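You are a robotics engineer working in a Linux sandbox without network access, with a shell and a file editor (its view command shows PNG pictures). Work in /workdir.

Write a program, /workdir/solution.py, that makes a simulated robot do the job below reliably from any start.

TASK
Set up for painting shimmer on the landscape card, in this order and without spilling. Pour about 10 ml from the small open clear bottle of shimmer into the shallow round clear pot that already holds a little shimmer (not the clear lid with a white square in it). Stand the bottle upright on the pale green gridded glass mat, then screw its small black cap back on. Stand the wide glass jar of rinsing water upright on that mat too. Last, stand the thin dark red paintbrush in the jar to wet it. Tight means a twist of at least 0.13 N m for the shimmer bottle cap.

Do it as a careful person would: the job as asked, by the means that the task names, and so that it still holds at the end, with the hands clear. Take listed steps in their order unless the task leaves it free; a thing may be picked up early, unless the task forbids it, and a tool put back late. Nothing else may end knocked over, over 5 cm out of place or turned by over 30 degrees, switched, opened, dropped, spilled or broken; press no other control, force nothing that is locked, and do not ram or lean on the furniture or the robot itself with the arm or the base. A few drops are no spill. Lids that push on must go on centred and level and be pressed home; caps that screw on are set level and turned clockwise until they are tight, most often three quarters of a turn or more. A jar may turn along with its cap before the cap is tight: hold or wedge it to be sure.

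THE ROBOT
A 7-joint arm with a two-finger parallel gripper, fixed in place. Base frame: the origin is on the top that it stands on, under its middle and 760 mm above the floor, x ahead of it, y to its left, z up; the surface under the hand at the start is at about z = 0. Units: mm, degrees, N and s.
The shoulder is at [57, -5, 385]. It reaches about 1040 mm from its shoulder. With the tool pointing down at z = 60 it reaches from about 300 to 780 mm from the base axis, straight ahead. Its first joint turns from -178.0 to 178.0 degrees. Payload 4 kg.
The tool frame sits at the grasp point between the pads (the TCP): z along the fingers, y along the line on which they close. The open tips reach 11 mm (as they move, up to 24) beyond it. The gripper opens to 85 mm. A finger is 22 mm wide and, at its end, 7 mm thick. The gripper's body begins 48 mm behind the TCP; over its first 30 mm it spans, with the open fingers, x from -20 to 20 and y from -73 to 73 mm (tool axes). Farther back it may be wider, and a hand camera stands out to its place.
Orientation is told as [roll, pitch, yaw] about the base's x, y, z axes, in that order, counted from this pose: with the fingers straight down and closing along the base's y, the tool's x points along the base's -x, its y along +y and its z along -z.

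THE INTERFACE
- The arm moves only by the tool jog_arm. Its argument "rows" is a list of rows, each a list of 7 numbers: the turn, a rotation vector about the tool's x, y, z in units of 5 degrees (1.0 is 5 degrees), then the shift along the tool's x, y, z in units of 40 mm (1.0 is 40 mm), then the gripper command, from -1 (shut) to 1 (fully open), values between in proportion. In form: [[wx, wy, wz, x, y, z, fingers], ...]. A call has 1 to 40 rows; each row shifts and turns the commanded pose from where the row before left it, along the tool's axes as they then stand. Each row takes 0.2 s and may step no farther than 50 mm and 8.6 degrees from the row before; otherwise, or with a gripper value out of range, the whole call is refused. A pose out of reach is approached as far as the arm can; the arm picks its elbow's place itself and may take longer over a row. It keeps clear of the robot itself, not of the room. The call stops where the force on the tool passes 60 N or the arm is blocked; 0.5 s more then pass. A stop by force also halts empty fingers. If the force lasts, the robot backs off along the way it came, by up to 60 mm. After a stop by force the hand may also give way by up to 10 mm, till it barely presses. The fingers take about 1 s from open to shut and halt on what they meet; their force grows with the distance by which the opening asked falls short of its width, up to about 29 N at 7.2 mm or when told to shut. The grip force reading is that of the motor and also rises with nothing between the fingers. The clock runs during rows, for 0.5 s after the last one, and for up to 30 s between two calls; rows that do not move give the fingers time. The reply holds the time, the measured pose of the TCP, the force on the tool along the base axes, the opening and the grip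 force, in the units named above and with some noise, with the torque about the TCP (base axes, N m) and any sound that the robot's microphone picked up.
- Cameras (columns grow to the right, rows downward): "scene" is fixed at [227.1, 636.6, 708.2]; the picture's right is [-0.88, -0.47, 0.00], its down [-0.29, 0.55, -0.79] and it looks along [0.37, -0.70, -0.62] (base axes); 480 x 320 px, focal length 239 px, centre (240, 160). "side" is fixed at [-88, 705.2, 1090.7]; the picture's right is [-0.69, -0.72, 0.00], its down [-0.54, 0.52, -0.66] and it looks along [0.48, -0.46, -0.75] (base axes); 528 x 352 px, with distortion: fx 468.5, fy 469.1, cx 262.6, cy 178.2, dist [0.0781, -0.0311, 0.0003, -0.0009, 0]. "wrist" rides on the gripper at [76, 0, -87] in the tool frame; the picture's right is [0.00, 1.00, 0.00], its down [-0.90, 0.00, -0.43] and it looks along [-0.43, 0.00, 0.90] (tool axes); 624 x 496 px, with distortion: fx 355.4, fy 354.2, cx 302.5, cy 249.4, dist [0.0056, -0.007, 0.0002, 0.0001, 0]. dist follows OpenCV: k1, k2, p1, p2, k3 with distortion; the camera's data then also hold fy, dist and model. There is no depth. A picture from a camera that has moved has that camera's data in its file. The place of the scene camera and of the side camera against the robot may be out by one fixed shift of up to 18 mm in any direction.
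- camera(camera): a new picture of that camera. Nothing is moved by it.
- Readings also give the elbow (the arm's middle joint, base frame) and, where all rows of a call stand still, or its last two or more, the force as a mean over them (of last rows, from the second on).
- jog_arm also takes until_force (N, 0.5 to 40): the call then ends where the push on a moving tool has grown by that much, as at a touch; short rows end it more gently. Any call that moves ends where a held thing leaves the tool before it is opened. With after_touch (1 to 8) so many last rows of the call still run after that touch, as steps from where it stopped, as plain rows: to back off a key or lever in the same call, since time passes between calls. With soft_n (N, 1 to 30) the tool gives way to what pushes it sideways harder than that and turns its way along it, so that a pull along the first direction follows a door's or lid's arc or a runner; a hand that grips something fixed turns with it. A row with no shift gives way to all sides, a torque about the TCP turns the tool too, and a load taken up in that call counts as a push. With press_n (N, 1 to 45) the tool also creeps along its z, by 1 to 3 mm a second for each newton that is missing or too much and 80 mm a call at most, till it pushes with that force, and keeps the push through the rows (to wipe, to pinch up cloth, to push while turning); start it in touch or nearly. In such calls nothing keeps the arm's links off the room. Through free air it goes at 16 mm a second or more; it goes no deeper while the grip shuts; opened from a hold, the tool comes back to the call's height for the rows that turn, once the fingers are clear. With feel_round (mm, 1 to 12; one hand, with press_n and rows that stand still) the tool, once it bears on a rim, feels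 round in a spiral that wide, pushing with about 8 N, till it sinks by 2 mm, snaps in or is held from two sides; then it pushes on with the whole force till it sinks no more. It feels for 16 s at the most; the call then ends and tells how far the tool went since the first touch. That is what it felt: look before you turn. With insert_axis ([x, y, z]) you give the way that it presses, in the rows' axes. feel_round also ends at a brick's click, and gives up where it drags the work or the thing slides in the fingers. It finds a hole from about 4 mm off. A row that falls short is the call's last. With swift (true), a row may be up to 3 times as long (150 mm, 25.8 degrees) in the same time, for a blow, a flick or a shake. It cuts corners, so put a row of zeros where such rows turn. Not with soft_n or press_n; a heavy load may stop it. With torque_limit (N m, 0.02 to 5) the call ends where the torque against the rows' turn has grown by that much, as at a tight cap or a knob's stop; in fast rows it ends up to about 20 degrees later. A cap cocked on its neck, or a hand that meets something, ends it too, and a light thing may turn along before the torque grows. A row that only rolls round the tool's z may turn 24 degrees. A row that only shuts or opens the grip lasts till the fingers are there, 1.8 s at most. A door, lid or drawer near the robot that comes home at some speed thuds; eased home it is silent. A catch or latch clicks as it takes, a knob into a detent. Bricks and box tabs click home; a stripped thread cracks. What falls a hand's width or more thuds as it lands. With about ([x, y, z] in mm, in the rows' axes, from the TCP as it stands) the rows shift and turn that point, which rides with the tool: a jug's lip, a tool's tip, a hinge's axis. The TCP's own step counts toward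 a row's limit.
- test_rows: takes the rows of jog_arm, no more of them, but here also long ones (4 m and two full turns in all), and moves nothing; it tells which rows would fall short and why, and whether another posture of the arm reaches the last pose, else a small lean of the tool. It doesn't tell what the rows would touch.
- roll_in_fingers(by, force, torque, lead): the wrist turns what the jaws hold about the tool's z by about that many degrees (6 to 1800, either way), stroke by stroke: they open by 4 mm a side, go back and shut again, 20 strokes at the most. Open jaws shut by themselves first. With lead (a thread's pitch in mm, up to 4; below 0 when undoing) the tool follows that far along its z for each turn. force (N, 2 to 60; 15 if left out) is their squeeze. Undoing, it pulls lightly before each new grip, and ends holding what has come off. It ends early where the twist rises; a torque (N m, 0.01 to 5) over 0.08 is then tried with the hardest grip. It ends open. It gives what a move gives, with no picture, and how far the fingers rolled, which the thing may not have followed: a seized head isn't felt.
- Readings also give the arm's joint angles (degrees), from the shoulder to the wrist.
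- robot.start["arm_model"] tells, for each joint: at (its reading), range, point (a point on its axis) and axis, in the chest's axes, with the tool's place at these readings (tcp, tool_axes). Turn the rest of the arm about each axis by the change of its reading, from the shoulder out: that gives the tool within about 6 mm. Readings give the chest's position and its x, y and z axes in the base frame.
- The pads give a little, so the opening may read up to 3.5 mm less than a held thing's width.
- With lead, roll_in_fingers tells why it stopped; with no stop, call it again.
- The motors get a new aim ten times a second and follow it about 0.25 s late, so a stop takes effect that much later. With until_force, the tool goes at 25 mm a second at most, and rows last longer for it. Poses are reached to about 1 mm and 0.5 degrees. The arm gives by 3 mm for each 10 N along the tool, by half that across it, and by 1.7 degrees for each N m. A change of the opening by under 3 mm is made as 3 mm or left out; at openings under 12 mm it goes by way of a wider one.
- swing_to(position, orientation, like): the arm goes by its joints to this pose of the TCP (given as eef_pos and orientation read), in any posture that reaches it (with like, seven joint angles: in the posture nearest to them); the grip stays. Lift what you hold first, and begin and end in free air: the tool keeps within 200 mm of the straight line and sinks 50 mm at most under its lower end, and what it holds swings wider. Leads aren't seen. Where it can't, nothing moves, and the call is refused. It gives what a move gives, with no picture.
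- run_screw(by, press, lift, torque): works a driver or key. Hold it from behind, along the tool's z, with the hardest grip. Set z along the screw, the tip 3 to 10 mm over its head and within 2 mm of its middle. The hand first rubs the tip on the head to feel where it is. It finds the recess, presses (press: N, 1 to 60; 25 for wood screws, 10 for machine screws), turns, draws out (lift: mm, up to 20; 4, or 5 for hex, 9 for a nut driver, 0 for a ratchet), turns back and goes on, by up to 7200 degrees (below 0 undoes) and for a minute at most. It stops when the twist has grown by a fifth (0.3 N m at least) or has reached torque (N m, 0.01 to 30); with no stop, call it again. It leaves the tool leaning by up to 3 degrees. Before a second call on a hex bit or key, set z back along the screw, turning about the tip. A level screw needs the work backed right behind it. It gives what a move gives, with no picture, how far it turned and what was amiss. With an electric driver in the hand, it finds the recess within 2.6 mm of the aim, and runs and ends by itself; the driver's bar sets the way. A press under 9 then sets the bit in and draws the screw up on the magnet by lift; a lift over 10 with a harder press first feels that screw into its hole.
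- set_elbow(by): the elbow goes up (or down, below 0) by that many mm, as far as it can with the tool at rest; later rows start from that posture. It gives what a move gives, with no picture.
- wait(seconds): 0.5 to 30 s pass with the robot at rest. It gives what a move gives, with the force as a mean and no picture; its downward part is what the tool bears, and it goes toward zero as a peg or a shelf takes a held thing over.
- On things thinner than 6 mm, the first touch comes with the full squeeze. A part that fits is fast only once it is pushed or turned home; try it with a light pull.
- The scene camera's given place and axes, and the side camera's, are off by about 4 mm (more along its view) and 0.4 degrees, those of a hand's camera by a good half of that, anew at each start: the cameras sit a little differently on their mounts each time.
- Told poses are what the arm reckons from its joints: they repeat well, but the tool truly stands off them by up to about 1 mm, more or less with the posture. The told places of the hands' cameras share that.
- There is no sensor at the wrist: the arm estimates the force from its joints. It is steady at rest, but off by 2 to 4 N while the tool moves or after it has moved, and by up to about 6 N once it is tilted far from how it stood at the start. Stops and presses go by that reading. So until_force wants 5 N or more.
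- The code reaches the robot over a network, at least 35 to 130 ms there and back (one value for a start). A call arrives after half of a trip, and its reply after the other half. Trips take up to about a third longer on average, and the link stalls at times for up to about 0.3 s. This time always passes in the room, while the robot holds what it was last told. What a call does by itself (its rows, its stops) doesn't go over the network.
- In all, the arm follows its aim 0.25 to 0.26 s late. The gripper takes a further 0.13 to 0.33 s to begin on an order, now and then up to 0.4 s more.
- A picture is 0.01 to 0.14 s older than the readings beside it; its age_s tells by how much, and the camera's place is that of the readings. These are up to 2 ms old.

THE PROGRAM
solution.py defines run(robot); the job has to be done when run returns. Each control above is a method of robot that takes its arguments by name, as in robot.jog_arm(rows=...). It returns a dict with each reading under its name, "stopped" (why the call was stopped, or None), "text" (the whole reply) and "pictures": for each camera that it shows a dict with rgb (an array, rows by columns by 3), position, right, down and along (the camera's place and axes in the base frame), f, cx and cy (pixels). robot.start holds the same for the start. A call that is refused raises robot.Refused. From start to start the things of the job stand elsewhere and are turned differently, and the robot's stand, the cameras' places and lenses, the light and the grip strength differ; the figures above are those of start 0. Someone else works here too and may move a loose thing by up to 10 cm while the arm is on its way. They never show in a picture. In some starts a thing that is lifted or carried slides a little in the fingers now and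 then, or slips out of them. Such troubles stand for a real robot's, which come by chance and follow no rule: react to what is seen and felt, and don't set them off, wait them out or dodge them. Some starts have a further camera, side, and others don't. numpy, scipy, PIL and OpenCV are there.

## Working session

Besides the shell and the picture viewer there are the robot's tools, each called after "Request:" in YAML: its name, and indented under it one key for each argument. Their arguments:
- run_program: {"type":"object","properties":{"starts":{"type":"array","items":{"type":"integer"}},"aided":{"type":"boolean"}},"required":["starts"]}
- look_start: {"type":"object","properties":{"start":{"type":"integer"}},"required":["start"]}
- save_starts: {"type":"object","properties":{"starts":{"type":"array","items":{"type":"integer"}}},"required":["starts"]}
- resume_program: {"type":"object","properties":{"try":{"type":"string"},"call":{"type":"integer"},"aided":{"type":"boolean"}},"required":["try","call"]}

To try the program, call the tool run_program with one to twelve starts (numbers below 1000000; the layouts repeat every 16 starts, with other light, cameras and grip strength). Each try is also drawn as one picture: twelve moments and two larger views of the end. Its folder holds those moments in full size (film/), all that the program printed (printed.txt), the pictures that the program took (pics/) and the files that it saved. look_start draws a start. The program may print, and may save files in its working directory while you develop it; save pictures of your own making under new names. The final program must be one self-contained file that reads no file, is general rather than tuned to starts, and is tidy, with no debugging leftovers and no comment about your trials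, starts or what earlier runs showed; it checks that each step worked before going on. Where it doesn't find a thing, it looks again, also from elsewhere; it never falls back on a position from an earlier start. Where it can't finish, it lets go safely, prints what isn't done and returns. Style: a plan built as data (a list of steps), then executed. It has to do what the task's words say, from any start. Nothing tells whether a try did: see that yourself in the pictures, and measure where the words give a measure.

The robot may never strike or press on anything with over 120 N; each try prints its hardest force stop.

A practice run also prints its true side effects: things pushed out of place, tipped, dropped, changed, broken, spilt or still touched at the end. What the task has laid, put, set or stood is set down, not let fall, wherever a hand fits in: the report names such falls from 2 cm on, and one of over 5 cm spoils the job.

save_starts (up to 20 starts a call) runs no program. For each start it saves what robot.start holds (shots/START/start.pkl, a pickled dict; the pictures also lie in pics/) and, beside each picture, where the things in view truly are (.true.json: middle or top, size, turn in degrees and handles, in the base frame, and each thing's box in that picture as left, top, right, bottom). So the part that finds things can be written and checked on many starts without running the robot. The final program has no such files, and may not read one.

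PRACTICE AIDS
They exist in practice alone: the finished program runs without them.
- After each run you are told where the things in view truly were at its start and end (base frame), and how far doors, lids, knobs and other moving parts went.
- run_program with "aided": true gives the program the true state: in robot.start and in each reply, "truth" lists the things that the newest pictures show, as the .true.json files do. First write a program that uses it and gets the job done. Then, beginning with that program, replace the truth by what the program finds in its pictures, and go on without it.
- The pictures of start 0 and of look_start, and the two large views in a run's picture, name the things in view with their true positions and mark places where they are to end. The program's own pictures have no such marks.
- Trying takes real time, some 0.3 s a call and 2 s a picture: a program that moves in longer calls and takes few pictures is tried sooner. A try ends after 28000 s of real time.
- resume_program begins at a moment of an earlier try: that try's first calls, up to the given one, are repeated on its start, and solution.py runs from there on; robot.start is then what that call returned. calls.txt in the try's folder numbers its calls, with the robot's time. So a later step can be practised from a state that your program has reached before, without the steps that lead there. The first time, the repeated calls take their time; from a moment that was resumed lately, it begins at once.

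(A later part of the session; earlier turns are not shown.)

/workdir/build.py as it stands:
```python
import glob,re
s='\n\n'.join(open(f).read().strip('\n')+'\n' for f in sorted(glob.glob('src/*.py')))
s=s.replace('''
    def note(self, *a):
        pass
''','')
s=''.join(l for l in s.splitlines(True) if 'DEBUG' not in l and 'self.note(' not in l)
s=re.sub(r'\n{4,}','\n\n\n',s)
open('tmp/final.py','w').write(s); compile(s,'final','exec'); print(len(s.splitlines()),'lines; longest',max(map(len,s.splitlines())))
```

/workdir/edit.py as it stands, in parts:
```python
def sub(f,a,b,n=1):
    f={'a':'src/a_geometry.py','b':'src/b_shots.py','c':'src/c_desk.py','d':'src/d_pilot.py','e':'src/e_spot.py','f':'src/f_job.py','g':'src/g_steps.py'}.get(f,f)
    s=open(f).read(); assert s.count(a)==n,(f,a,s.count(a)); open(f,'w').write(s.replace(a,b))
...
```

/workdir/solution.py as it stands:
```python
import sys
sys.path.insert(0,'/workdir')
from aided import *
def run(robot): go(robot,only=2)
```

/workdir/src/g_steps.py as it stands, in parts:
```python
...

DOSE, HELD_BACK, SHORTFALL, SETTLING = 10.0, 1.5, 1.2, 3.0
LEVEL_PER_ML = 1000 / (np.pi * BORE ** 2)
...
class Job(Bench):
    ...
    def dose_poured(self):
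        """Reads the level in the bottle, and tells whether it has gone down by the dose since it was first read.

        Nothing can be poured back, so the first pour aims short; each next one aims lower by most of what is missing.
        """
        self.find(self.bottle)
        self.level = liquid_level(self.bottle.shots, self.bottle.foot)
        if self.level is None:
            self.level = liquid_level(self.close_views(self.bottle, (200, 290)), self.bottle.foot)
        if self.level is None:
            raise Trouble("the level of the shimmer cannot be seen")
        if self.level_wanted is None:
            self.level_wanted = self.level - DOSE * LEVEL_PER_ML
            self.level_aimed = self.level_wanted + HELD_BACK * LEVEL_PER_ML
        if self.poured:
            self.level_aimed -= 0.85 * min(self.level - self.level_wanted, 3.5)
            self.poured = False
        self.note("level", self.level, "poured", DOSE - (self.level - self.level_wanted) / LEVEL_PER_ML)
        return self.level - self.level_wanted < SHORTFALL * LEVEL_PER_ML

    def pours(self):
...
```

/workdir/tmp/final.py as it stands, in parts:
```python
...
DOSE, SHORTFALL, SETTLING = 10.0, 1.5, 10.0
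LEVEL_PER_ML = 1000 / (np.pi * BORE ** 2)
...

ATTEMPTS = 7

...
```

```bash
cd /workdir && cat src/f_job.py
```

```text
# ---------------------------------------------------------------- handling

STANDOFF = 85.0
LIFTS, LEAST_LIFT, SAG = (14.0, 36.0, 55.0, 90.0, 130.0), 20.0, 16.0
STRAY = 130.0


def side_grips(thing, base, height, leans, short=0.0):
    """Leaning grips round an upright thing, from the robot's side first; a lean below 0 has the camera underneath.

    A grip is a heading and a pose in the thing's frame.
    """
    outward = heading_of(thing.foot - base)
    choices = sorted(itertools.product(range(-120, 121, 10), enumerate(leans)), key=lambda c: abs(c[0]) + 25 * c[1][0])
    return [(outward + swing, backed(hand_pose(height * UP, 180.0 * (lean < 0), lean), short))
            for swing, (_, lean) in choices]


def cap_grips(cap, base):
    """Grips from above; the last ones lean inwards, for a cap close to the robot."""
    outward, point = heading_of(cap.foot - base), (fingertip(2 * cap.radius) + 2.5) * UP
    return ([(outward + swing, hand_pose(point, 0.0)) for swing in (0, 180, 60, -60, 120, -120)]
            + [(outward + swing, hand_pose(point + 0.12 * abs(lean) * UP, 0.0, lean))
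               for swing, lean in ((180, 8), (0, -8), (180, 15), (0, -15))])


def brush_grips(brush, base):
    """Grips from above on the handle; the last ones lean inwards, for a brush close to the robot."""
    sideways = along(heading_of(brush.foot - base) + 90 - brush.heading)
    return [(brush.heading, frame([reach - brush.length / 2, 0, 0], turn(lean * sideways))
             @ hand_pose((fingertip(20) - brush.radius + 3) * UP, 0.0))
            for lean in (0, 5, 9) for reach in (118, 130, 108)]


class Bench:
    """The robot at the desk: it looks for things, takes them up and sets them down.

    A goal is a list of poses that a held thing is to go through. `grasp` is the held thing's pose in the tool frame.
    """

    def __init__(self, robot):
        self.robot, self.arm = robot, Arm(robot)
        self.bottle = Round("shimmer bottle", BOTTLE_RADIUS, BOTTLE_HEIGHT, BOTTLE, ((51.5, BOTTLE_RADIUS), (61.5, 9.2)))
        self.cap = Round("cap", 13.0, 14.0, CAP)
        self.pot = Round("shimmer pot", 33.0, 19.0, POT)
        self.jar = Round("rinsing jar", 35.0, 74.0, JAR)
        self.brush = Brush("red paintbrush", 2.5, 178.0)
        self.handle = Round("space that the brush's handle takes up over the jar", 95.0, 150.0)
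        self.things = [self.bottle, self.cap, self.pot, self.jar, self.brush]
        self.pilot = Pilot(self.arm, [*self.things, self.handle])
        self.mount, self.desk, self.missed = np.eye(4), None, []
        self.held, self.grasp, self.opening = None, None, 85.0

    # Looking

    def shoot(self):
        shot = Shot(self.robot.camera(camera="wrist")["pictures"]["wrist"], self.arm.pose, self.arm.gap)
        shot.camera = shot.told @ self.mount
        return shot

    def views(self, sights):
        """Pictures along those of the lines of sight (target, azimuth, slant, distance) that the hand can take."""
        return [self.shoot() for sight in sights if self.pilot.visit(viewing_poses(*sight))]

    def sweep(self, mat, offset=0.0):
        """Pictures of the mat and of the desk all round it."""
        bearing = self.pilot.bearing + offset
        over = [(mat.centre, bearing + swing, slant, distance)
                for swing, slant, distance in ((-110, 20, 400), (0, 15, 300), (110, 20, 400))]
        around = [(mat.centre + 380 * along(azimuth), azimuth, 28, 480) for azimuth in bearing + np.arange(135, -181, -45)]
        return self.views(over + [sight for sight in around if apart(sight[0], self.arm.chain.foot) > 200])

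    def survey(self):
        """Finds the mat and the things of the job, and maps what else stands on the desk."""
        base = self.arm.chain.foot
        pictures = self.robot.start["pictures"]
        shots = [Shot(picture) for name, picture in pictures.items() if name != "wrist"]
        if "wrist" in pictures and self.arm.reading is self.robot.start:
            shots.append(Shot(pictures["wrist"], self.arm.pose, self.arm.gap))
        mat = find_mat(shots, base, 900) or find_mat(
            self.views([(base + 520 * along(bearing), bearing, 15, 520) for bearing in (0, 35, 70, -35)]), base, 900)
        if mat:
            self.arm.chain.lane = at_height(mat.centre - base, 0.0)
            shots = self.sweep(mat)
            self.mount = camera_mount(shots)
            for shot in shots:
                shot.camera = shot.told @ self.mount
            mat = find_mat(shots, mat.centre, 400)
        if not mat:
            raise Setback("the mat is not in sight")
        self.desk = Desk(shots, mat, base)
        for thing in self.things:
            self.spot(thing, shots, mat.centre, 600)
        self.chart(shots)
        self.pilot.desk = self.desk

    def chart(self, shots):
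        things = [thing for thing in self.things if thing.foot is not None]
        for shot in shots:
            self.desk.add(shot, things)
        self.desk.carve(things)

    def spot(self, thing, shots, around, reach):
        """Tells whether pictures show a thing within reach of a point, and notes where."""
        if isinstance(thing, Round):
            found = find_round(shots, thing.looks, self.desk, around, reach)
            if found is not None:
                thing.foot = found
        else:
            found = find_brush(shots, self.desk, around, reach, self.desk.mat.floor(around) + thing.radius)
            if found is not None:
                thing.foot, thing.heading = at_height(found[0], self.desk.mat.floor(found[0])), found[1]
        return found is not None

    def close_views(self, thing, distances=(250, 330)):
        """Two slanting pictures of a tall thing, or a steep one of a low thing, from where the arm gets to easily."""
        target, mat = thing.foot + thing.radius * UP, self.desk.mat
        inward = heading_of(thing.foot - mat.centre) if mat.inside(thing.foot) < -20 else self.pilot.bearing
        shots, taken = [], []
        for direct, distance in ((True, distances[0]), *((False, distance) for distance in distances)):
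            for swing in (-50, 50, -25, 25, 0, -90, 90):
                if len(shots) <= thing.tall and all(abs(swing - other) > 40 for other in taken):
                    if self.pilot.visit(viewing_poses(target, inward + swing, 38 if thing.tall else 18, distance), direct):
                        shots.append(self.shoot())
                        taken.append(swing)
        return shots

    def searches(self, thing):
        """Ever wider searches, each as its pictures and the circle that they cover."""
        if thing.foot is not None:
            last, bearing = thing.foot, heading_of(thing.foot - self.desk.base)
            for swings, distance in (((-70, 70), 330), ((-130, 0, 130), 400)):
                yield self.views([(last, bearing + swing, 22, distance) for swing in swings]), last, 2 * STRAY
        for offset in (22, -11):
            yield self.sweep(self.desk.mat, offset), self.desk.mat.centre, 600

    def find(self, thing):
        """Looks closely at a thing, unless that has just been done; searches for it if it is not where it was."""
        searches = self.searches(thing)
        for _ in range(8):
            if thing.shots is None and thing.foot is not None:
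                last, shots = thing.foot, self.close_views(thing)
                if self.spot(thing, shots, last, 30):
                    thing.shots = shots
                    if self.desk.mat.inside(thing.foot) < 0:
                        self.chart(shots)
                elif self.spot(thing, shots, last, STRAY):
                    continue
            if thing.shots is not None:
                return
            if not any(self.spot(thing, *search) for search in searches):
                break
        raise Trouble(f"the {thing.name} is not in sight")

    def miss(self, thing, guess):
        """Breaks off to look for a thing afresh. One that was missed in this very place before is just hard to see there."""
        if not any(other is thing and apart(thing.foot, place) < 3 for other, place in self.missed):
            self.missed.append((thing, thing.foot))
            thing.foot, thing.shots = guess, None
            raise Setback(f"the {thing.name} is not to be seen in its place")

    # Taking hold

    def errands(self, thing, start, grasp, goals, lifts=LIFTS):
        """Ways to carry a thing to each goal that is clear, the lowest first. A tall thing gets room to sag in the fingers.

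        A way is two lists of tool poses: from the lift to above the goal, and those of the goal and a retreat.
        """
        shell, gap, sag = thing.shell(), 2 * thing.radius, SAG * thing.tall
        load = placed(grasp, np.vstack([shell, shell[shell[:, 2] == 0] - sag * UP]))
        lowest = min(placed(start @ grasp, shell), key=lambda point: point[2])
        grounded = shifted(start, (self.desk.mat.floor(lowest) - lowest[2]) * UP)
        first = raised(start, grounded[2, 3] + max(LIFTS[0] + sag, LEAST_LIFT))

        def passable(*stops):
            return self.pilot.passable([first, *route(stops[0], stops, 20)], gap, 2.5 * MARGIN, thing, load)

        def via(corner, above, short):
            """From a corner on to `short` of the goal, and only there up to its height."""
            near = shifted(above, short * along(heading_of(corner[:3, 3] - above[:3, 3])))
            return [corner, shifted(near, (corner[2, 3] - near[2, 3]) * UP), near, above]

        goals = ([pose @ np.linalg.inv(grasp) for pose in goal] for goal in goals)
        goals = [goal for goal in goals if self.pilot.clearance(route(goal[0], goal), gap, thing).min() >= MARGIN][:12]
        for lift in lifts if goals else ():
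            lifted = shifted(grounded, max(lift + sag, LEAST_LIFT) * UP)
            corners = [lifted] + [shifted(lifted, far * along(h)) for far in (80, 160) for h in range(0, 360, 30)]
            knee = lifted if passable(first, lifted) else first
            corners = [corner for corner in corners if passable(first, knee, corner)]
            for goal in goals:
                above = raised(goal[0], lifted[2, 3])
                corners.sort(key=lambda c: 1.05 * apart(c[:3, 3], start[:3, 3]) + apart(c[:3, 3], above[:3, 3]))
                ways = (via(corner, above, short) for corner in corners for short in (0, 70, 140))
                way = passable(above) and next((way for way in ways if passable(way[1]) and passable(*way)), None)
                if way:
                    yield [knee, *way], [*goal, backed(goal[-1], STANDOFF / 2)]

    def plan_grip(self, thing, grips, opening, goals):
        """The first grip that serves a goal, by preference with room round it and a low carry; and the way to it."""
        chain = self.arm.chain
        for need, lifts in ((3 * MARGIN, LIFTS[:1]), (MARGIN, LIFTS[:1]), (MARGIN, LIFTS[1:]), (0.0, LIFTS)):
            for thing.heading, grip in grips:
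                hand = thing.pose @ grip
                approach = route(backed(hand, STANDOFF), [hand], 12)
                if self.pilot.clearance(approach, opening, thing).min() < need or not len(chain.postures(hand)):
                    continue
                errands = itertools.islice(self.errands(thing, hand, np.linalg.inv(grip), goals(), lifts), 12)
                paths = [np.concatenate([approach[3::3], route(hand, way + goal)]) for way, goal in errands]
                way = paths and self.pilot.way(backed(hand, STANDOFF),
                                               lambda q: np.max([chain.follow(q, path, ROOM)[1] for path in paths], 0))
                if way:
                    return grip, way
        raise Trouble(f"there is no safe grip on the {thing.name}")

    def reach_for(self, thing, grips, opening, goals):
        """Brings the open fingers round a thing, with a last look on the way."""
        self.find(thing)
        grip, way = self.plan_grip(thing, grips(thing, self.desk.base), opening, goals)
        self.pilot.take(way)
        thing.shots, heading = None, thing.heading
        if not self.spot(thing, [self.shoot()], thing.foot, 8):
            self.miss(thing, thing.foot)
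        if abs(wrap(thing.heading - heading)) > 10:
            raise Setback(f"the {thing.name} has been turned")
        self.opening, hand = opening, thing.pose @ grip
        self.arm.grip(opening)
        self.arm.move(backed(hand, 25))
        if self.arm.jog(route(self.arm.aim, [hand], 5), until_force=10):
            raise Setback(f"the fingers met something at the {thing.name}")

    def shut_on(self, thing):
        self.arm.grip(0)
        self.held, self.grasp = thing, np.linalg.inv(self.arm.pose) @ thing.pose
        self.grasp[1, 3] = 0.0
        self.check_hold()

    @property
    def laden(self):
        """Whether the fingers grip something, be it only by its rim."""
        return self.held is not None and self.arm.gap > 1.5 and self.arm.reading["grip_force"] > 4

    @property
    def holding(self):
        return self.laden and -3.5 < self.arm.gap - 2 * self.held.radius < 2

    def check_hold(self):
        if not self.holding:
            raise Setback(f"the {self.held.name} is not firmly in the fingers")

    # Carrying and setting down

    def tool_for(self, pose):
        """The tool pose that puts the held thing at this pose."""
        return pose @ np.linalg.inv(self.grasp)

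    def carry(self, goals):
        """Carries the held thing to above the start of a goal that the arm can work through; gives that goal."""
        start, best = self.arm.pose, (-5.0, None, None)
        for count, (way, goal) in enumerate(self.errands(self.held, start, self.grasp, goals)):
            room = self.arm.chain.follow(self.arm.joints[None], route(start, way + goal), -5)[1][0]
            if room > best[0] and self.arm.manages(way + goal):
                best = room, way, goal
            if best[0] > 1.5 * ROOM - count:
                break
        _, way, goal = best
        if way is None:
            raise Setback(f"there is no safe way for the {self.held.name}")
        self.arm.move(way[0], step=6)
        self.check_hold()
        self.arm.move(*way[1:], step=12, swivel=4)
        self.check_hold()
        return [pose @ self.grasp for pose in goal[:-1]]

    def bring(self, goals, target):
        """Carries the held thing to the start of a goal, and makes sure from there that its target has stayed put."""
        goal, last, looks = self.carry(goals()), target.foot, target.looks
        self.arm.move(self.tool_for(goal[0]), step=8)
        shot = self.shoot()
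        shot.hide(placed(self.arm.pose @ self.grasp, self.held.shell(1)))
        _, match = fit_edges([shot], looks.edges, frame(last), np.eye(3)[:2], 3)
        self.note("bring", target.name, match)
        seen = None if match > 0.85 else find_round([shot], looks, self.desk, last, STRAY if match < looks.least else 20)
        if seen is not None and apart(seen, last) > 6:
            self.miss(target, seen)
        elif match < 0.8 * looks.least:
            self.miss(target, last)
        return goal

    def places(self, thing, near, nearness):
        """Free spots on the mat for a round thing, the best first; `nearness` weighs a short way against room."""
        desk = self.desk
        cells = desk.grid[desk.inside > thing.radius + 10] + MAT_TOP * UP
        busy = ndimage.binary_closing(ndimage.binary_opening(desk.covered & (desk.inside > 0), disc(2)), disc(4))
        others = [other for other in self.things if other is not thing and other.foot is not None]
        slack = np.min([desk.lookup(CELL * ndimage.distance_transform_edt(~busy), cells),
                        *(other.distance(cells) - 6 for other in others)], 0) - thing.radius
        merit = np.minimum(slack, 30) + np.minimum(desk.mat.inside(cells) - thing.radius, 25) - nearness * apart(cells, near)
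        merit -= np.maximum(np.abs(apart(cells, desk.base) - 500) - 100, 0) / 4
        for other in others:
            if other is not self.pot:
                merit -= np.maximum(thing.radius + 105 - apart(cells, other.foot), 0)
        merit[slack < 4] = -np.inf
        for _ in range(5):
            if np.isfinite(merit.max()):
                best = cells[merit.argmax()]
                merit[apart(cells, best) < 50] = -np.inf
                yield best

    def stands(self, thing, near, nearness=0.04):
        """Goals that stand a thing on the mat, turning it as little as will do."""
        for place in self.places(thing, near, nearness):
            for swing in (0, 40, -40, 90, -90):
                pose = frame(place, turn((thing.heading + swing) * UP))
                yield [shifted(pose, 15 * UP), pose]

    def set_down(self, goals):
        """Carries the held thing to a goal, lowers it until it touches, and lets go."""
        thing, pose = self.held, self.carry(goals)[-1]
        if not self.arm.feel(self.tool_for(pose), 14):
            raise Setback(f"the {thing.name} did not meet the surface")
        self.check_hold()
        self.let_go()

    def let_go(self):
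        """Opens the fingers and draws them back, noting where to look for what they held."""
        if self.held is not None:
            place = (self.arm.pose @ self.grasp)[:3, 3]
            self.held.foot, self.held = at_height(place, self.desk.mat.floor(place)), None
        self.arm.grip(self.opening)
        self.arm.jog(route(self.arm.aim, [backed(self.arm.pose, STANDOFF)], 15))
        self.arm.grip(85)
        self.opening = 85.0

    def rests(self, thing):
        """Goals for getting rid of the held thing: back in its place or, for a tall thing, on the mat if that is nearer."""
        goals, here = [[shifted(thing.pose, 15 * UP), thing.pose]], self.arm.pose @ self.grasp
        if thing.tall:
            thing.heading = heading_of(here[:3, 0])
            goals += self.stands(thing, here[:3, 3], 0.6)
        return sorted(goals, key=lambda goal: apart(goal[-1][:3, 3], here[:3, 3]))

    def recover(self):
        """Gets the hand empty and clear after a setback, setting down what it still holds."""
        self.arm.wait(1)
        self.arm.aim = self.arm.pose
        if self.holding:
            self.arm.jog(route(self.arm.aim, [shifted(self.arm.aim, 6 * UP)], 3))
            with contextlib.suppress(Setback):
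                return self.set_down(self.rests(self.held))
        if self.laden:
            self.arm.feel(shifted(self.arm.pose, -self.arm.pose[2, 3] * UP), 0)
        if self.arm.pose[2, 3] < CRUISE - 20 or self.arm.opening < 85:
            self.let_go()
```

```bash
cd /workdir && cat edit.py && python - <<'E'
from edit import *
sub('g','DOSE, HELD_BACK, SHORTFALL, SETTLING = 10.0, 1.5, 1.2, 3.0','DOSE, HELD_BACK, SHORTFALL, EXCESS, SETTLING = 10.0, 1.5, 1.2, 2.5, 3.0')
sub('g','''        self.note("level", self.level, "poured", DOSE - (self.level - self.level_wanted) / LEVEL_PER_ML)
        return self.level - self.level_wanted < SHORTFALL * LEVEL_PER_ML
''','''        missing = (self.level - self.level_wanted) / LEVEL_PER_ML
        self.note("level", self.level, "poured", DOSE - missing)
        if missing < SHORTFALL:
            print(f"{DOSE - missing:.1f} ml have left the bottle" + (", which is too much." if missing < -EXCESS else "."))
        return missing < SHORTFALL
''')
sub('g','ATTEMPTS = 7','ATTEMPTS = 9')
E
python build.py && cp tmp/final.py solution.py && wc solution.py && python -m pyflakes solution.py; grep -n "DEBUG\|note(" solution.py
```

```text
def sub(f,a,b,n=1):
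    f={'a':'src/a_geometry.py','b':'src/b_shots.py','c':'src/c_desk.py','d':'src/d_pilot.py','e':'src/e_spot.py','f':'src/f_job.py','g':'src/g_steps.py'}.get(f,f)
    s=open(f).read(); assert s.count(a)==n,(f,a,s.count(a)); open(f,'w').write(s.replace(a,b))
def cut(f,a,b,new):
    "replaces from a up to (not including) b"
    f={'a':'src/a_geometry.py','b':'src/b_shots.py','c':'src/c_desk.py','d':'src/d_pilot.py','e':'src/e_spot.py','f':'src/f_job.py','g':'src/g_steps.py'}.get(f,f)
    s=open(f).read(); assert s.count(a)==1,(f,a,s.count(a)); i=s.index(a); j=s.index(b,i+1) if b else len(s); open(f,'w').write(s[:i]+new+s[j:])
1725 lines; longest 126
 1725  9933 82908 solution.py
python3.13: No module named pyflakes
```

Request:
run_program:
  starts: [300000,300017,300034,300051,300068,300085,300102,300119,300136,300153,300170,300187]

```text
start 300000: the program ran to its end; ended at 592 s after 315 calls; force stops 0; side effects: none; picture: runs/055_start300000/film.png
truly, at the start (base frame, mm): shimmer bottle middle [727.0, 102.0, 37.0], turned 4.0 degrees; clear shimmer pot middle [464.0, 205.0, 15.0], turned 30.0 degrees; glass craft mat middle [370.0, 111.0, 3.0], turned -45.0 degrees; rinsing jar middle [632.0, 445.0, 37.0], turned -133.0 degrees; fine red paintbrush middle [279.0, 144.0, 7.0], turned 4.0 degrees; sealed leaf stamp pack middle [508.0, 564.0, 390.0], turned -45.0 degrees; peach pastel lid middle [289.0, 406.0, 12.0], turned 58.0 degrees; peach pastel pan middle [289.0, 406.0, 7.0], turned 58.0 degrees; blue paintbrush middle [356.0, 455.0, 9.0], turned -45.0 degrees; white brush tray middle [371.0, 470.0, 7.0], turned -45.0 degrees; yellow paintbrush middle [382.0, 481.0, 8.0], turned -45.0 degrees; ochre pastel lid middle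 [229.0, 338.0, 12.0], turned 41.0 degrees; ochre pastel pan middle [229.0, 338.0, 7.0], turned 41.0 degrees; brush pot middle [499.0, 513.0, 48.0], turned -45.0 degrees; black ink pad lid middle [237.0, 590.0, 14.0], turned -42.0 degrees; black ink pad middle [237.0, 590.0, 8.0], turned -42.0 degrees
truly, at the end (base frame, mm): shimmer bottle middle [380.0, 240.0, 42.0], turned -136.0 degrees; clear shimmer pot middle [464.0, 205.0, 15.0], turned 30.0 degrees; glass craft mat middle [370.0, 111.0, 3.0], turned -45.0 degrees; rinsing jar middle [531.0, 118.0, 42.0], turned -173.0 degrees; fine red paintbrush middle [549.0, 100.0, 78.0], turned 135.0 degrees; landscape card middle [415.0, 78.0, 7.0], turned -91.0 degrees; cloud stencil pack middle [527.0, -72.0, 4.0], turned -36.0 degrees; red rubber stamp strip middle [545.0, -83.0, 2.0], turned -54.0 degrees; clear pot lid middle [649.0, 37.0, 5.0], turned -179.0 degrees; small glaze swatch middle [650.0, 34.0, 3.0], turned -17.0 degrees; shimmer bottle cap middle [380.0, 240.0, 75.0], turned -153.0 degrees; white mixing cup middle [559.0, 255.0, 20.0], turned -45.0 degrees; navy card middle [608.0, -269.0, 0.0], turned 41.0 degrees; bead jar lid middle [810.0, 216.0, 44.0], turned -45.0 degrees; small bead dish middle [739.0, 272.0, 12.0], turned -45.0 degrees; with love foam sticker middle [647.0, 336.0, 1.0], turned -42.0 degrees
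Done: look over the desk.
Setback: the shimmer pot is not to be seen in its place.
10.8 ml have left the bottle.
Done: pour about 10 ml of shimmer into the pot.
Done: stand the bottle on the mat.
Done: set the cap on the bottle.
Done: screw the cap tight.
Done: stand the jar on the mat.
Done: stand the brush in the jar.

start 300017: the program ran to its end; ended at 414 s after 217 calls; force stops 0; side effects: none; picture: runs/055_start300017/film.png
truly, at the start (base frame, mm): shimmer bottle middle [549.0, 626.0, 37.0], turned -102.0 degrees; clear shimmer pot middle [468.0, 452.0, 15.0], turned 110.0 degrees; glass craft mat middle [333.0, 390.0, 3.0], turned 0.0 degrees; rinsing jar middle [285.0, 735.0, 37.0], turned 109.0 degrees; fine red paintbrush middle [211.0, 419.0, 7.0], turned 65.0 degrees; shimmer bottle cap middle [450.0, 130.0, 7.0], turned 0.0 degrees; cloud stencil pack middle [574.0, 372.0, 4.0], turned 9.0 degrees; red rubber stamp strip middle [594.0, 377.0, 2.0], turned -9.0 degrees; landscape card middle [388.0, 398.0, 7.0], turned -46.0 degrees; navy card middle [770.0, 290.0, 0.0], turned 86.0 degrees
truly, at the end (base frame, mm): shimmer bottle middle [355.0, 516.0, 42.0], turned 64.0 degrees; clear shimmer pot middle [468.0, 452.0, 15.0], turned 110.0 degrees; glass craft mat middle [333.0, 390.0, 3.0], turned 0.0 degrees; rinsing jar middle [311.0, 317.0, 42.0], turned 19.0 degrees; fine red paintbrush middle [322.0, 294.0, 78.0], turned 112.0 degrees; shimmer bottle cap middle [355.0, 516.0, 75.0], turned -125.0 degrees; ochre pastel lid middle [73.0, 451.0, 12.0], turned 86.0 degrees; landscape card middle [388.0, 398.0, 7.0], turned -46.0 degrees; ochre pastel pan middle [73.0, 451.0, 7.0], turned 86.0 degrees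; empty cellophane sleeve middle [1.0, 342.0, 1.0], its own corners [[-24.0, 269.0, 0.0], [58.0, 289.0, 1.0], [26.0, 415.0, 2.0], [-56.0, 395.0, 2.0]], 100% lying open; peach pastel lid middle [67.0, 542.0, 12.0], turned 103.0 degrees; peach pastel pan middle [67.0, 542.0, 7.0], turned 103.0 degrees; white mixing cup middle [365.0, 625.0, 20.0], turned 0.0 degrees; blue paintbrush middle [80.0, 623.0, 9.0], turned 0.0 degrees; white brush tray middle [80.0, 645.0, 7.0], turned 0.0 degrees; cloud stencil pack middle [574.0, 372.0, 4.0], turned 9.0 degrees
Done: look over the desk.
9.1 ml have left the bottle.
Done: pour about 10 ml of shimmer into the pot.
Done: stand the bottle on the mat.
Done: set the cap on the bottle.
Done: screw the cap tight.
Done: stand the jar on the mat.
Done: stand the brush in the jar.

start 300034: the program ran to its end; ended at 530 s after 274 calls; force stops 0; side effects: none; picture: runs/055_start300034/film.png
truly, at the start (base frame, mm): shimmer bottle middle [594.0, 583.0, 37.0], turned 79.0 degrees; clear shimmer pot middle [299.0, 437.0, 15.0], turned 49.0 degrees; glass craft mat middle [383.0, 290.0, 3.0], turned 0.0 degrees; rinsing jar middle [307.0, 658.0, 37.0], turned 72.0 degrees; fine red paintbrush middle [318.0, 165.0, 7.0], turned 170.0 degrees; sealed leaf stamp pack middle [160.0, 708.0, 390.0], turned 0.0 degrees; peach pastel lid middle [117.0, 442.0, 12.0], turned 103.0 degrees; peach pastel pan middle [117.0, 442.0, 7.0], turned 103.0 degrees; blue paintbrush middle [130.0, 523.0, 9.0], turned 0.0 degrees; yellow paintbrush middle [130.0, 560.0, 8.0], turned 0.0 degrees; white brush tray middle [130.0, 545.0, 7.0], turned 0.0 degrees; black ink pad lid middle [-50.0, 535.0, 14.0], turned 3.0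 degrees; ochre pastel lid middle [123.0, 351.0, 12.0], turned 86.0 degrees; ochre pastel pan middle [123.0, 351.0, 7.0], turned 86.0 degrees; black ink pad middle [-50.0, 535.0, 8.0], turned 3.0 degrees; brush pot middle [190.0, 665.0, 48.0], turned 0.0 degrees
truly, at the end (base frame, mm): shimmer bottle middle [290.0, 350.0, 42.0], turned -19.0 degrees; clear shimmer pot middle [299.0, 437.0, 15.0], turned 49.0 degrees; glass craft mat middle [383.0, 290.0, 3.0], turned 0.0 degrees; rinsing jar middle [493.0, 406.0, 42.0], turned 32.0 degrees; fine red paintbrush middle [517.0, 413.0, 78.0], turned -168.0 degrees; shimmer bottle cap middle [290.0, 350.0, 75.0], turned 133.0 degrees; landscape card middle [438.0, 298.0, 7.0], turned -46.0 degrees; cloud stencil pack middle [624.0, 272.0, 4.0], turned 9.0 degrees; white mixing cup middle [415.0, 525.0, 20.0], turned 0.0 degrees; red rubber stamp strip middle [644.0, 277.0, 2.0], turned -9.0 degrees; clear pot lid middle [633.0, 435.0, 5.0], turned -134.0 degrees; small glaze swatch middle [636.0, 434.0, 3.0], turned 28.0 degrees; ochre pastel lid middle [123.0, 351.0, 12.0], turned 86.0 degrees; ochre pastel pan middle [123.0, 351.0, 7.0], turned 86.0 degrees; with love foam sticker middle [420.0, 645.0, 1.0], turned 3.0 degrees; peach pastel lid middle [117.0, 442.0, 12.0], turned 103.0 degrees
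Done: look over the desk.
9.2 ml have left the bottle.
Done: pour about 10 ml of shimmer into the pot.
Done: stand the bottle on the mat.
Done: set the cap on the bottle.
Done: screw the cap tight.
Done: stand the jar on the mat.
Done: stand the brush in the jar.

start 300051: the program ran to its end; ended at 540 s after 299 calls; force stops 0; side effects: none; picture: runs/055_start300051/film.png
truly, at the start (base frame, mm): shimmer bottle middle [489.0, 568.0, 37.0], turned 20.0 degrees; clear shimmer pot middle [508.0, 458.0, 15.0], turned 103.0 degrees; glass craft mat middle [383.0, 340.0, 3.0], turned 0.0 degrees; rinsing jar middle [306.0, 740.0, 37.0], turned 71.0 degrees; fine red paintbrush middle [292.0, 410.0, 7.0], turned -85.0 degrees; shimmer bottle cap middle [500.0, 80.0, 7.0], turned 0.0 degrees; landscape card middle [438.0, 348.0, 7.0], turned -46.0 degrees; cloud stencil pack middle [624.0, 322.0, 4.0], turned 9.0 degrees; red rubber stamp strip middle [644.0, 327.0, 2.0], turned -9.0 degrees
truly, at the end (base frame, mm): shimmer bottle middle [418.0, 469.0, 42.0], turned -9.0 degrees; clear shimmer pot middle [508.0, 458.0, 15.0], turned 103.0 degrees; glass craft mat middle [383.0, 340.0, 3.0], turned 0.0 degrees; rinsing jar middle [357.0, 272.0, 42.0], turned 161.0 degrees; fine red paintbrush middle [333.0, 280.0, 78.0], turned -17.0 degrees; landscape card middle [438.0, 348.0, 7.0], turned -46.0 degrees; shimmer bottle cap middle [418.0, 469.0, 75.0], turned -107.0 degrees; cloud stencil pack middle [624.0, 322.0, 4.0], turned 9.0 degrees; red rubber stamp strip middle [644.0, 327.0, 2.0], turned -9.0 degrees; ochre pastel lid middle [123.0, 401.0, 12.0], turned 86.0 degrees; ochre pastel pan middle [123.0, 401.0, 7.0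], turned 86.0 degrees; empty cellophane sleeve middle [51.0, 292.0, 1.0], its own corners [[26.0, 219.0, 0.0], [108.0, 239.0, 1.0], [76.0, 365.0, 2.0], [-6.0, 345.0, 2.0]], 100% lying open
Done: look over the desk.
Setback: the bottle has slid in the fingers.
9.7 ml have left the bottle.
Done: pour about 10 ml of shimmer into the pot.
Done: stand the bottle on the mat.
Done: set the cap on the bottle.
Done: screw the cap tight.
Done: stand the jar on the mat.
Done: stand the brush in the jar.

start 300068: the program ran to its end; ended at 532 s after 307 calls; force stops 0; side effects: none; picture: runs/055_start300068/film.png
truly, at the start (base frame, mm): shimmer bottle middle [578.0, 170.0, 37.0], turned 7.0 degrees; clear shimmer pot middle [379.0, 509.0, 15.0], turned -153.0 degrees; glass craft mat middle [290.0, 467.0, 3.0], turned -90.0 degrees; rinsing jar middle [574.0, 527.0, 37.0], turned -142.0 degrees; fine red paintbrush middle [317.0, 598.0, 7.0], turned 176.0 degrees; clear pot lid middle [435.0, 217.0, 5.0], turned 136.0 degrees; cloud stencil pack middle [272.0, 226.0, 4.0], turned -81.0 degrees; small glaze swatch middle [434.0, 214.0, 3.0], turned -62.0 degrees; red rubber stamp strip middle [277.0, 206.0, 2.0], turned -99.0 degrees; landscape card middle [298.0, 412.0, 7.0], turned -136.0 degrees; white mixing cup middle [525.0, 435.0, 20.0], turned -90.0 degrees; bead jar lid middle [675.0, 230.0, 44.0], turned -90.0 degrees; small bead dish middle [665.0, 320.0, 12.0], turned -90.0 degrees; bead jar middle [675.0, 230.0, 23.0], turned -90.0 degrees; navy card middle [190.0, 30.0, 0.0], turned -4.0 degrees
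truly, at the end (base frame, mm): shimmer bottle middle [425.0, 437.0, 42.0], turned -96.0 degrees; clear shimmer pot middle [379.0, 509.0, 15.0], turned -153.0 degrees; glass craft mat middle [290.0, 467.0, 3.0], turned -90.0 degrees; rinsing jar middle [222.0, 493.0, 42.0], turned -97.0 degrees; fine red paintbrush middle [246.0, 485.0, 78.0], turned 162.0 degrees; landscape card middle [298.0, 412.0, 7.0], turned -136.0 degrees; shimmer bottle cap middle [425.0, 437.0, 75.0], turned 125.0 degrees; cloud stencil pack middle [272.0, 226.0, 4.0], turned -81.0 degrees; red rubber stamp strip middle [277.0, 206.0, 2.0], turned -99.0 degrees; ochre pastel lid middle [351.0, 727.0, 12.0], turned -4.0 degrees; ochre pastel pan middle [351.0, 727.0, 7.0], turned -4.0 degrees; empty cellophane sleeve middle [242.0, 799.0, 1.0], its own corners [[169.0, 824.0, 0.0], [189.0, 742.0, 1.0], [315.0, 774.0, 2.0], [295.0, 856.0, 2.0]], 100% lying open
Done: look over the desk.
Setback: the bottle has slid in the fingers.
11.5 ml have left the bottle.
Done: pour about 10 ml of shimmer into the pot.
Done: stand the bottle on the mat.
Done: set the cap on the bottle.
Done: screw the cap tight.
Done: stand the jar on the mat.
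Done: stand the brush in the jar.

start 300085: the program ran to its end; ended at 604 s after 312 calls; force stops 0; side effects: none; picture: runs/055_start300085/film.png
truly, at the start (base frame, mm): shimmer bottle middle [619.0, 683.0, 37.0], turned -116.0 degrees; clear shimmer pot middle [190.0, 441.0, 15.0], turned -158.0 degrees; glass craft mat middle [283.0, 390.0, 3.0], turned 0.0 degrees; rinsing jar middle [209.0, 777.0, 37.0], turned -61.0 degrees; fine red paintbrush middle [235.0, 261.0, 7.0], turned -147.0 degrees; shimmer bottle cap middle [400.0, 130.0, 7.0], turned 0.0 degrees; red rubber stamp strip middle [544.0, 377.0, 2.0], turned -9.0 degrees; cloud stencil pack middle [524.0, 372.0, 4.0], turned 9.0 degrees; landscape card middle [338.0, 398.0, 7.0], turned -46.0 degrees; navy card middle [720.0, 290.0, 0.0], turned 86.0 degrees
truly, at the end (base frame, mm): shimmer bottle middle [258.0, 496.0, 42.0], turned 40.0 degrees; clear shimmer pot middle [190.0, 441.0, 15.0], turned -158.0 degrees; glass craft mat middle [283.0, 390.0, 3.0], turned 0.0 degrees; rinsing jar middle [417.0, 451.0, 42.0], turned -150.0 degrees; fine red paintbrush middle [440.0, 462.0, 78.0], turned -157.0 degrees; shimmer bottle cap middle [258.0, 496.0, 75.0], turned -170.0 degrees; landscape card middle [338.0, 398.0, 7.0], turned -46.0 degrees; cloud stencil pack middle [524.0, 372.0, 4.0], turned 9.0 degrees; red rubber stamp strip middle [544.0, 377.0, 2.0], turned -9.0 degrees; clear pot lid middle [533.0, 535.0, 5.0], turned -134.0 degrees; small glaze swatch middle [536.0, 534.0, 3.0], turned 28.0 degrees; white mixing cup middle [315.0, 625.0, 20.0], turned 0.0 degrees; ochre pastel lid middle [23.0, 451.0, 12.0], turned 86.0 degrees; ochre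 pastel pan middle [23.0, 451.0, 7.0], turned 86.0 degrees; navy card middle [720.0, 290.0, 0.0], turned 86.0 degrees
Done: look over the desk.
Setback: the bottle has slid in the fingers.
10.1 ml have left the bottle.
Done: pour about 10 ml of shimmer into the pot.
Done: stand the bottle on the mat.
Done: set the cap on the bottle.
Done: screw the cap tight.
Done: stand the jar on the mat.
Done: stand the brush in the jar.

start 300102: the program ran to its end; ended at 470 s after 249 calls; force stops 0; side effects: none; picture: runs/055_start300102/film.png
truly, at the start (base frame, mm): shimmer bottle middle [501.0, 650.0, 37.0], turned -39.0 degrees; clear shimmer pot middle [125.0, 370.0, 15.0], turned 118.0 degrees; glass craft mat middle [233.0, 340.0, 3.0], turned 0.0 degrees; rinsing jar middle [151.0, 718.0, 37.0], turned 82.0 degrees; fine red paintbrush middle [277.0, 243.0, 7.0], turned -22.0 degrees; landscape card middle [288.0, 348.0, 7.0], turned -46.0 degrees; cloud stencil pack middle [474.0, 322.0, 4.0], turned 9.0 degrees; red rubber stamp strip middle [494.0, 327.0, 2.0], turned -9.0 degrees; shimmer bottle cap middle [350.0, 80.0, 7.0], turned 0.0 degrees; clear pot lid middle [483.0, 485.0, 5.0], turned -134.0 degrees
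truly, at the end (base frame, mm): shimmer bottle middle [195.0, 426.0, 42.0], turned -23.0 degrees; clear shimmer pot middle [125.0, 370.0, 15.0], turned 118.0 degrees; glass craft mat middle [233.0, 340.0, 3.0], turned 0.0 degrees; rinsing jar middle [345.0, 457.0, 42.0], turned 172.0 degrees; fine red paintbrush middle [371.0, 456.0, 78.0], turned 176.0 degrees; shimmer bottle cap middle [195.0, 426.0, 75.0], turned -88.0 degrees; white mixing cup middle [265.0, 575.0, 20.0], turned 0.0 degrees; with love foam sticker middle [270.0, 695.0, 1.0], turned 3.0 degrees; brush pot middle [40.0, 715.0, 48.0], turned 0.0 degrees; blue paintbrush middle [-20.0, 573.0, 9.0], turned 0.0 degrees; get well foam sticker middle [270.0, 725.0, 1.0], turned 3.0 degrees; sticker backing sheet middle [270.0, 725.0, 0.0], turned 3.0 degrees; white brush tray middle [-20.0, 595.0, 7.0], turned 0.0 degrees; peach pastel lid middle [-33.0, 492.0, 12.0], turned 103.0 degrees; yellow paintbrush middle [-20.0, 610.0, 8.0], turned 0.0 degrees; peach pastel pan middle [-33.0, 492.0, 7.0], turned 103.0 degrees
Done: look over the desk.
8.9 ml have left the bottle.
Done: pour about 10 ml of shimmer into the pot.
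Done: stand the bottle on the mat.
Done: set the cap on the bottle.
Done: screw the cap tight.
Done: stand the jar on the mat.
Setback: the arm did not get through (stopped in row 23: the held thing left the tool; the commanded pose is now the measured one).
Done: stand the brush in the jar.

start 300119: the program ran to its end; ended at 496 s after 271 calls; force stops 0; side effects: none; picture: runs/055_start300119/film.png
truly, at the start (base frame, mm): shimmer bottle middle [298.0, 684.0, 37.0], turned 168.0 degrees; clear shimmer pot middle [520.0, 266.0, 15.0], turned -47.0 degrees; glass craft mat middle [383.0, 390.0, 3.0], turned 0.0 degrees; rinsing jar middle [293.0, 769.0, 37.0], turned -80.0 degrees; fine red paintbrush middle [310.0, 337.0, 7.0], turned -83.0 degrees; landscape card middle [438.0, 398.0, 7.0], turned -46.0 degrees; ochre pastel lid middle [123.0, 451.0, 12.0], turned 86.0 degrees; ochre pastel pan middle [123.0, 451.0, 7.0], turned 86.0 degrees; peach pastel lid middle [117.0, 542.0, 12.0], turned 103.0 degrees; peach pastel pan middle [117.0, 542.0, 7.0], turned 103.0 degrees; empty cellophane sleeve middle [51.0, 342.0, 1.0], its own corners [[26.0, 269.0, 0.0], [108.0, 289.0, 1.0], [76.0, 415.0, 2.0], [-6.0, 395.0, 2.0]], 100% lying open; white mixing cup middle [415.0, 625.0, 20.0], turned 0.0 degrees; blue paintbrush middle [130.0, 623.0, 9.0], turned 0.0 degrees; white brush tray middle [130.0, 645.0, 7.0], turned 0.0 degrees; shimmer bottle cap middle [500.0, 130.0, 7.0], turned 0.0 degrees; yellow paintbrush middle [130.0, 660.0, 8.0], turned 0.0 degrees
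truly, at the end (base frame, mm): shimmer bottle middle [435.0, 276.0, 42.0], turned -76.0 degrees; clear shimmer pot middle [520.0, 266.0, 15.0], turned -47.0 degrees; glass craft mat middle [383.0, 390.0, 3.0], turned 0.0 degrees; rinsing jar middle [291.0, 507.0, 42.0], turned -38.0 degrees; fine red paintbrush middle [277.0, 528.0, 78.0], turned -55.0 degrees; ochre pastel lid middle [123.0, 451.0, 12.0], turned 86.0 degrees; ochre pastel pan middle [123.0, 451.0, 7.0], turned 86.0 degrees; peach pastel lid middle [117.0, 542.0, 12.0], turned 103.0 degrees; peach pastel pan middle [117.0, 542.0, 7.0], turned 103.0 degrees; blue paintbrush middle [130.0, 623.0, 9.0], turned 0.0 degrees; white brush tray middle [130.0, 645.0, 7.0], turned 0.0 degrees; empty cellophane sleeve middle [51.0, 342.0, 1.0], its own corners [[26.0, 269.0, 0.0], [108.0, 289.0, 1.0], [76.0, 415.0, 2.0], [-6.0, 395.0, 2.0]], 100% lying open; yellow paintbrush middle [130.0, 660.0, 8.0], turned 0.0 degrees; landscape card middle [438.0, 398.0, 7.0], turned -46.0 degrees; shimmer bottle cap middle [435.0, 276.0, 75.0], turned 133.0 degrees; white mixing cup middle [415.0, 625.0, 20.0], turned 0.0 degrees
Done: look over the desk.
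9.5 ml have left the bottle.
Done: pour about 10 ml of shimmer into the pot.
Done: stand the bottle on the mat.
Done: set the cap on the bottle.
Done: screw the cap tight.
Done: stand the jar on the mat.
Done: stand the brush in the jar.

start 300136: the program ran to its end; ended at 535 s after 263 calls; force stops 0; side effects: none; picture: runs/055_start300136/film.png
truly, at the start (base frame, mm): shimmer bottle middle [520.0, 579.0, 37.0], turned 93.0 degrees; clear shimmer pot middle [193.0, 440.0, 15.0], turned -108.0 degrees; glass craft mat middle [283.0, 290.0, 3.0], turned 0.0 degrees; rinsing jar middle [223.0, 561.0, 37.0], turned 84.0 degrees; fine red paintbrush middle [252.0, 176.0, 7.0], turned -143.0 degrees; shimmer bottle cap middle [400.0, 30.0, 7.0], turned 0.0 degrees; red rubber stamp strip middle [544.0, 277.0, 2.0], turned -9.0 degrees; cloud stencil pack middle [524.0, 272.0, 4.0], turned 9.0 degrees; navy card middle [720.0, 190.0, 0.0], turned 86.0 degrees
truly, at the end (base frame, mm): shimmer bottle middle [242.0, 368.0, 42.0], turned 7.0 degrees; clear shimmer pot middle [193.0, 440.0, 15.0], turned -108.0 degrees; glass craft mat middle [283.0, 290.0, 3.0], turned 0.0 degrees; rinsing jar middle [399.0, 407.0, 42.0], turned 84.0 degrees; fine red paintbrush middle [423.0, 416.0, 78.0], turned -160.0 degrees; shimmer bottle cap middle [242.0, 368.0, 75.0], turned 111.0 degrees; landscape card middle [338.0, 298.0, 7.0], turned -46.0 degrees; cloud stencil pack middle [524.0, 272.0, 4.0], turned 9.0 degrees; red rubber stamp strip middle [544.0, 277.0, 2.0], turned -9.0 degrees; clear pot lid middle [533.0, 435.0, 5.0], turned -134.0 degrees; small glaze swatch middle [536.0, 434.0, 3.0], turned 28.0 degrees; white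 mixing cup middle [315.0, 525.0, 20.0], turned 0.0 degrees; with love foam sticker middle [320.0, 645.0, 1.0], turned 3.0 degrees; ochre pastel lid middle [23.0, 351.0, 12.0], turned 86.0 degrees; small bead dish middle [430.0, 665.0, 12.0], turned 0.0 degrees; ochre pastel pan middle [23.0, 351.0, 7.0], turned 86.0 degrees
Done: look over the desk.
8.9 ml have left the bottle.
Done: pour about 10 ml of shimmer into the pot.
Done: stand the bottle on the mat.
Setback: the shimmer bottle is not to be seen in its place.
Done: set the cap on the bottle.
Done: screw the cap tight.
Done: stand the jar on the mat.
Done: stand the brush in the jar.

start 300153: the program ran to its end; ended at 509 s after 289 calls; force stops 0; side effects: none; picture: runs/055_start300153/film.png
truly, at the start (base frame, mm): shimmer bottle middle [342.0, 511.0, 37.0], turned 94.0 degrees; clear shimmer pot middle [520.0, 210.0, 15.0], turned -48.0 degrees; glass craft mat middle [383.0, 290.0, 3.0], turned 0.0 degrees; rinsing jar middle [337.0, 646.0, 37.0], turned 95.0 degrees; fine red paintbrush middle [295.0, 243.0, 7.0], turned 47.0 degrees; shimmer bottle cap middle [500.0, 30.0, 7.0], turned 0.0 degrees; landscape card middle [438.0, 298.0, 7.0], turned -46.0 degrees
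truly, at the end (base frame, mm): shimmer bottle middle [431.0, 179.0, 42.0], turned 143.0 degrees; clear shimmer pot middle [520.0, 210.0, 15.0], turned -47.0 degrees; glass craft mat middle [383.0, 290.0, 3.0], turned 0.0 degrees; rinsing jar middle [338.0, 407.0, 42.0], turned 95.0 degrees; fine red paintbrush middle [363.0, 404.0, 78.0], turned 175.0 degrees; ochre pastel lid middle [123.0, 351.0, 12.0], turned 86.0 degrees; peach pastel pan middle [117.0, 442.0, 7.0], turned 103.0 degrees; ochre pastel pan middle [123.0, 351.0, 7.0], turned 86.0 degrees; blue paintbrush middle [130.0, 523.0, 9.0], turned 0.0 degrees; white brush tray middle [130.0, 545.0, 7.0], turned 0.0 degrees; yellow paintbrush middle [130.0, 560.0, 8.0], turned 0.0 degrees; white mixing cup middle [415.0, 525.0, 20.0], turned 0.0 degrees; sealed leaf stamp pack middle [160.0, 708.0, 390.0], turned 0.0 degrees; landscape card middle [400.0, 274.0, 7.0], turned -52.0 degrees; brush pot middle [190.0, 665.0, 48.0], turned 0.0 degrees; shimmer bottle cap middle [431.0, 179.0, 75.0], turned -166.0 degrees
Done: look over the desk.
Setback: the bottle has slid in the fingers.
Setback: the bottle has slid in the fingers.
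10.3 ml have left the bottle.
Done: pour about 10 ml of shimmer into the pot.
Done: stand the bottle on the mat.
Done: set the cap on the bottle.
Done: screw the cap tight.
Done: stand the jar on the mat.
Done: stand the brush in the jar.

start 300170: the program ran to its end; ended at 476 s after 251 calls; force stops 0; side effects: none; picture: runs/055_start300170/film.png
truly, at the start (base frame, mm): shimmer bottle middle [678.0, 511.0, 37.0], turned 167.0 degrees; clear shimmer pot middle [432.0, 184.0, 15.0], turned 109.0 degrees; glass craft mat middle [333.0, 290.0, 3.0], turned 0.0 degrees; rinsing jar middle [270.0, 643.0, 37.0], turned -34.0 degrees; fine red paintbrush middle [290.0, 159.0, 7.0], turned 18.0 degrees; shimmer bottle cap middle [450.0, 30.0, 7.0], turned 0.0 degrees; red rubber stamp strip middle [594.0, 277.0, 2.0], turned -9.0 degrees; cloud stencil pack middle [574.0, 272.0, 4.0], turned 9.0 degrees; navy card middle [770.0, 190.0, 0.0], turned 86.0 degrees; landscape card middle [388.0, 298.0, 7.0], turned -46.0 degrees
truly, at the end (base frame, mm): shimmer bottle middle [467.0, 355.0, 42.0], turned -73.0 degrees; clear shimmer pot middle [432.0, 184.0, 15.0], turned 109.0 degrees; glass craft mat middle [333.0, 290.0, 3.0], turned 0.0 degrees; rinsing jar middle [271.0, 408.0, 42.0], turned 5.0 degrees; fine red paintbrush middle [248.0, 419.0, 78.0], turned -26.0 degrees; landscape card middle [388.0, 298.0, 7.0], turned -46.0 degrees; shimmer bottle cap middle [467.0, 355.0, 75.0], turned -103.0 degrees; ochre pastel lid middle [73.0, 351.0, 12.0], turned 86.0 degrees; ochre pastel pan middle [73.0, 351.0, 7.0], turned 86.0 degrees; peach pastel lid middle [67.0, 442.0, 12.0], turned 103.0 degrees; peach pastel pan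 middle [67.0, 442.0, 7.0], turned 103.0 degrees; white mixing cup middle [365.0, 525.0, 20.0], turned 0.0 degrees; empty cellophane sleeve middle [1.0, 242.0, 1.0], its own corners [[-24.0, 169.0, 0.0], [58.0, 189.0, 1.0], [26.0, 315.0, 2.0], [-56.0, 295.0, 2.0]], 100% lying open; blue paintbrush middle [80.0, 523.0, 9.0], turned 0.0 degrees; white brush tray middle [80.0, 545.0, 7.0], turned 0.0 degrees; yellow paintbrush middle [80.0, 560.0, 8.0], turned 0.0 degrees
truly, parts that move: heat tool switch slides from 0 (shut) to 12 (open) mm: 0 at the start, 0 to 0 on the way, 0 at the end
Done: look over the desk.
9.1 ml have left the bottle.
Done: pour about 10 ml of shimmer into the pot.
Done: stand the bottle on the mat.
Done: set the cap on the bottle.
Done: screw the cap tight.
Done: stand the jar on the mat.
Setback: the red paintbrush is not firmly in the fingers.
Done: stand the brush in the jar.

start 300187: the program ran to its end; ended at 425 s after 229 calls; force stops 0; side effects: none; picture: runs/055_start300187/film.png
truly, at the start (base frame, mm): shimmer bottle middle [475.0, 560.0, 37.0], turned 8.0 degrees; clear shimmer pot middle [143.0, 409.0, 15.0], turned 157.0 degrees; glass craft mat middle [283.0, 290.0, 3.0], turned 0.0 degrees; rinsing jar middle [214.0, 607.0, 37.0], turned -158.0 degrees; fine red paintbrush middle [226.0, 191.0, 7.0], turned 148.0 degrees; cloud stencil pack middle [524.0, 272.0, 4.0], turned 9.0 degrees; red rubber stamp strip middle [544.0, 277.0, 2.0], turned -9.0 degrees; landscape card middle [338.0, 298.0, 7.0], turned -46.0 degrees; clear pot lid middle [533.0, 435.0, 5.0], turned -134.0 degrees; small glaze swatch middle [536.0, 434.0, 3.0], turned 28.0 degrees
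truly, at the end (base frame, mm): shimmer bottle middle [225.0, 379.0, 42.0], turned -65.0 degrees; clear shimmer pot middle [143.0, 409.0, 15.0], turned 157.0 degrees; glass craft mat middle [283.0, 290.0, 3.0], turned 0.0 degrees; rinsing jar middle [393.0, 407.0, 42.0], turned -158.0 degrees; fine red paintbrush middle [417.0, 416.0, 78.0], turned -160.0 degrees; shimmer bottle cap middle [225.0, 379.0, 75.0], turned 72.0 degrees; landscape card middle [338.0, 298.0, 7.0], turned -46.0 degrees; cloud stencil pack middle [524.0, 272.0, 4.0], turned 9.0 degrees; red rubber stamp strip middle [544.0, 277.0, 2.0], turned -9.0 degrees; clear pot lid middle [533.0, 435.0, 5.0], turned -134.0 degrees; small glaze swatch middle [536.0, 434.0, 3.0], turned 28.0 degrees; white mixing cup middle [315.0, 525.0, 20.0], turned 0.0 degrees; with love foam sticker middle [320.0, 645.0, 1.0], turned 3.0 degrees; ochre pastel lid middle [23.0, 351.0, 12.0], turned 86.0 degrees; ochre pastel pan middle [23.0, 351.0, 7.0], turned 86.0 degrees; small bead dish middle [430.0, 665.0, 12.0], turned 0.0 degrees
Done: look over the desk.
9.4 ml have left the bottle.
Done: pour about 10 ml of shimmer into the pot.
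Done: stand the bottle on the mat.
Done: set the cap on the bottle.
Done: screw the cap tight.
Done: stand the jar on the mat.
Done: stand the brush in the jar.
```

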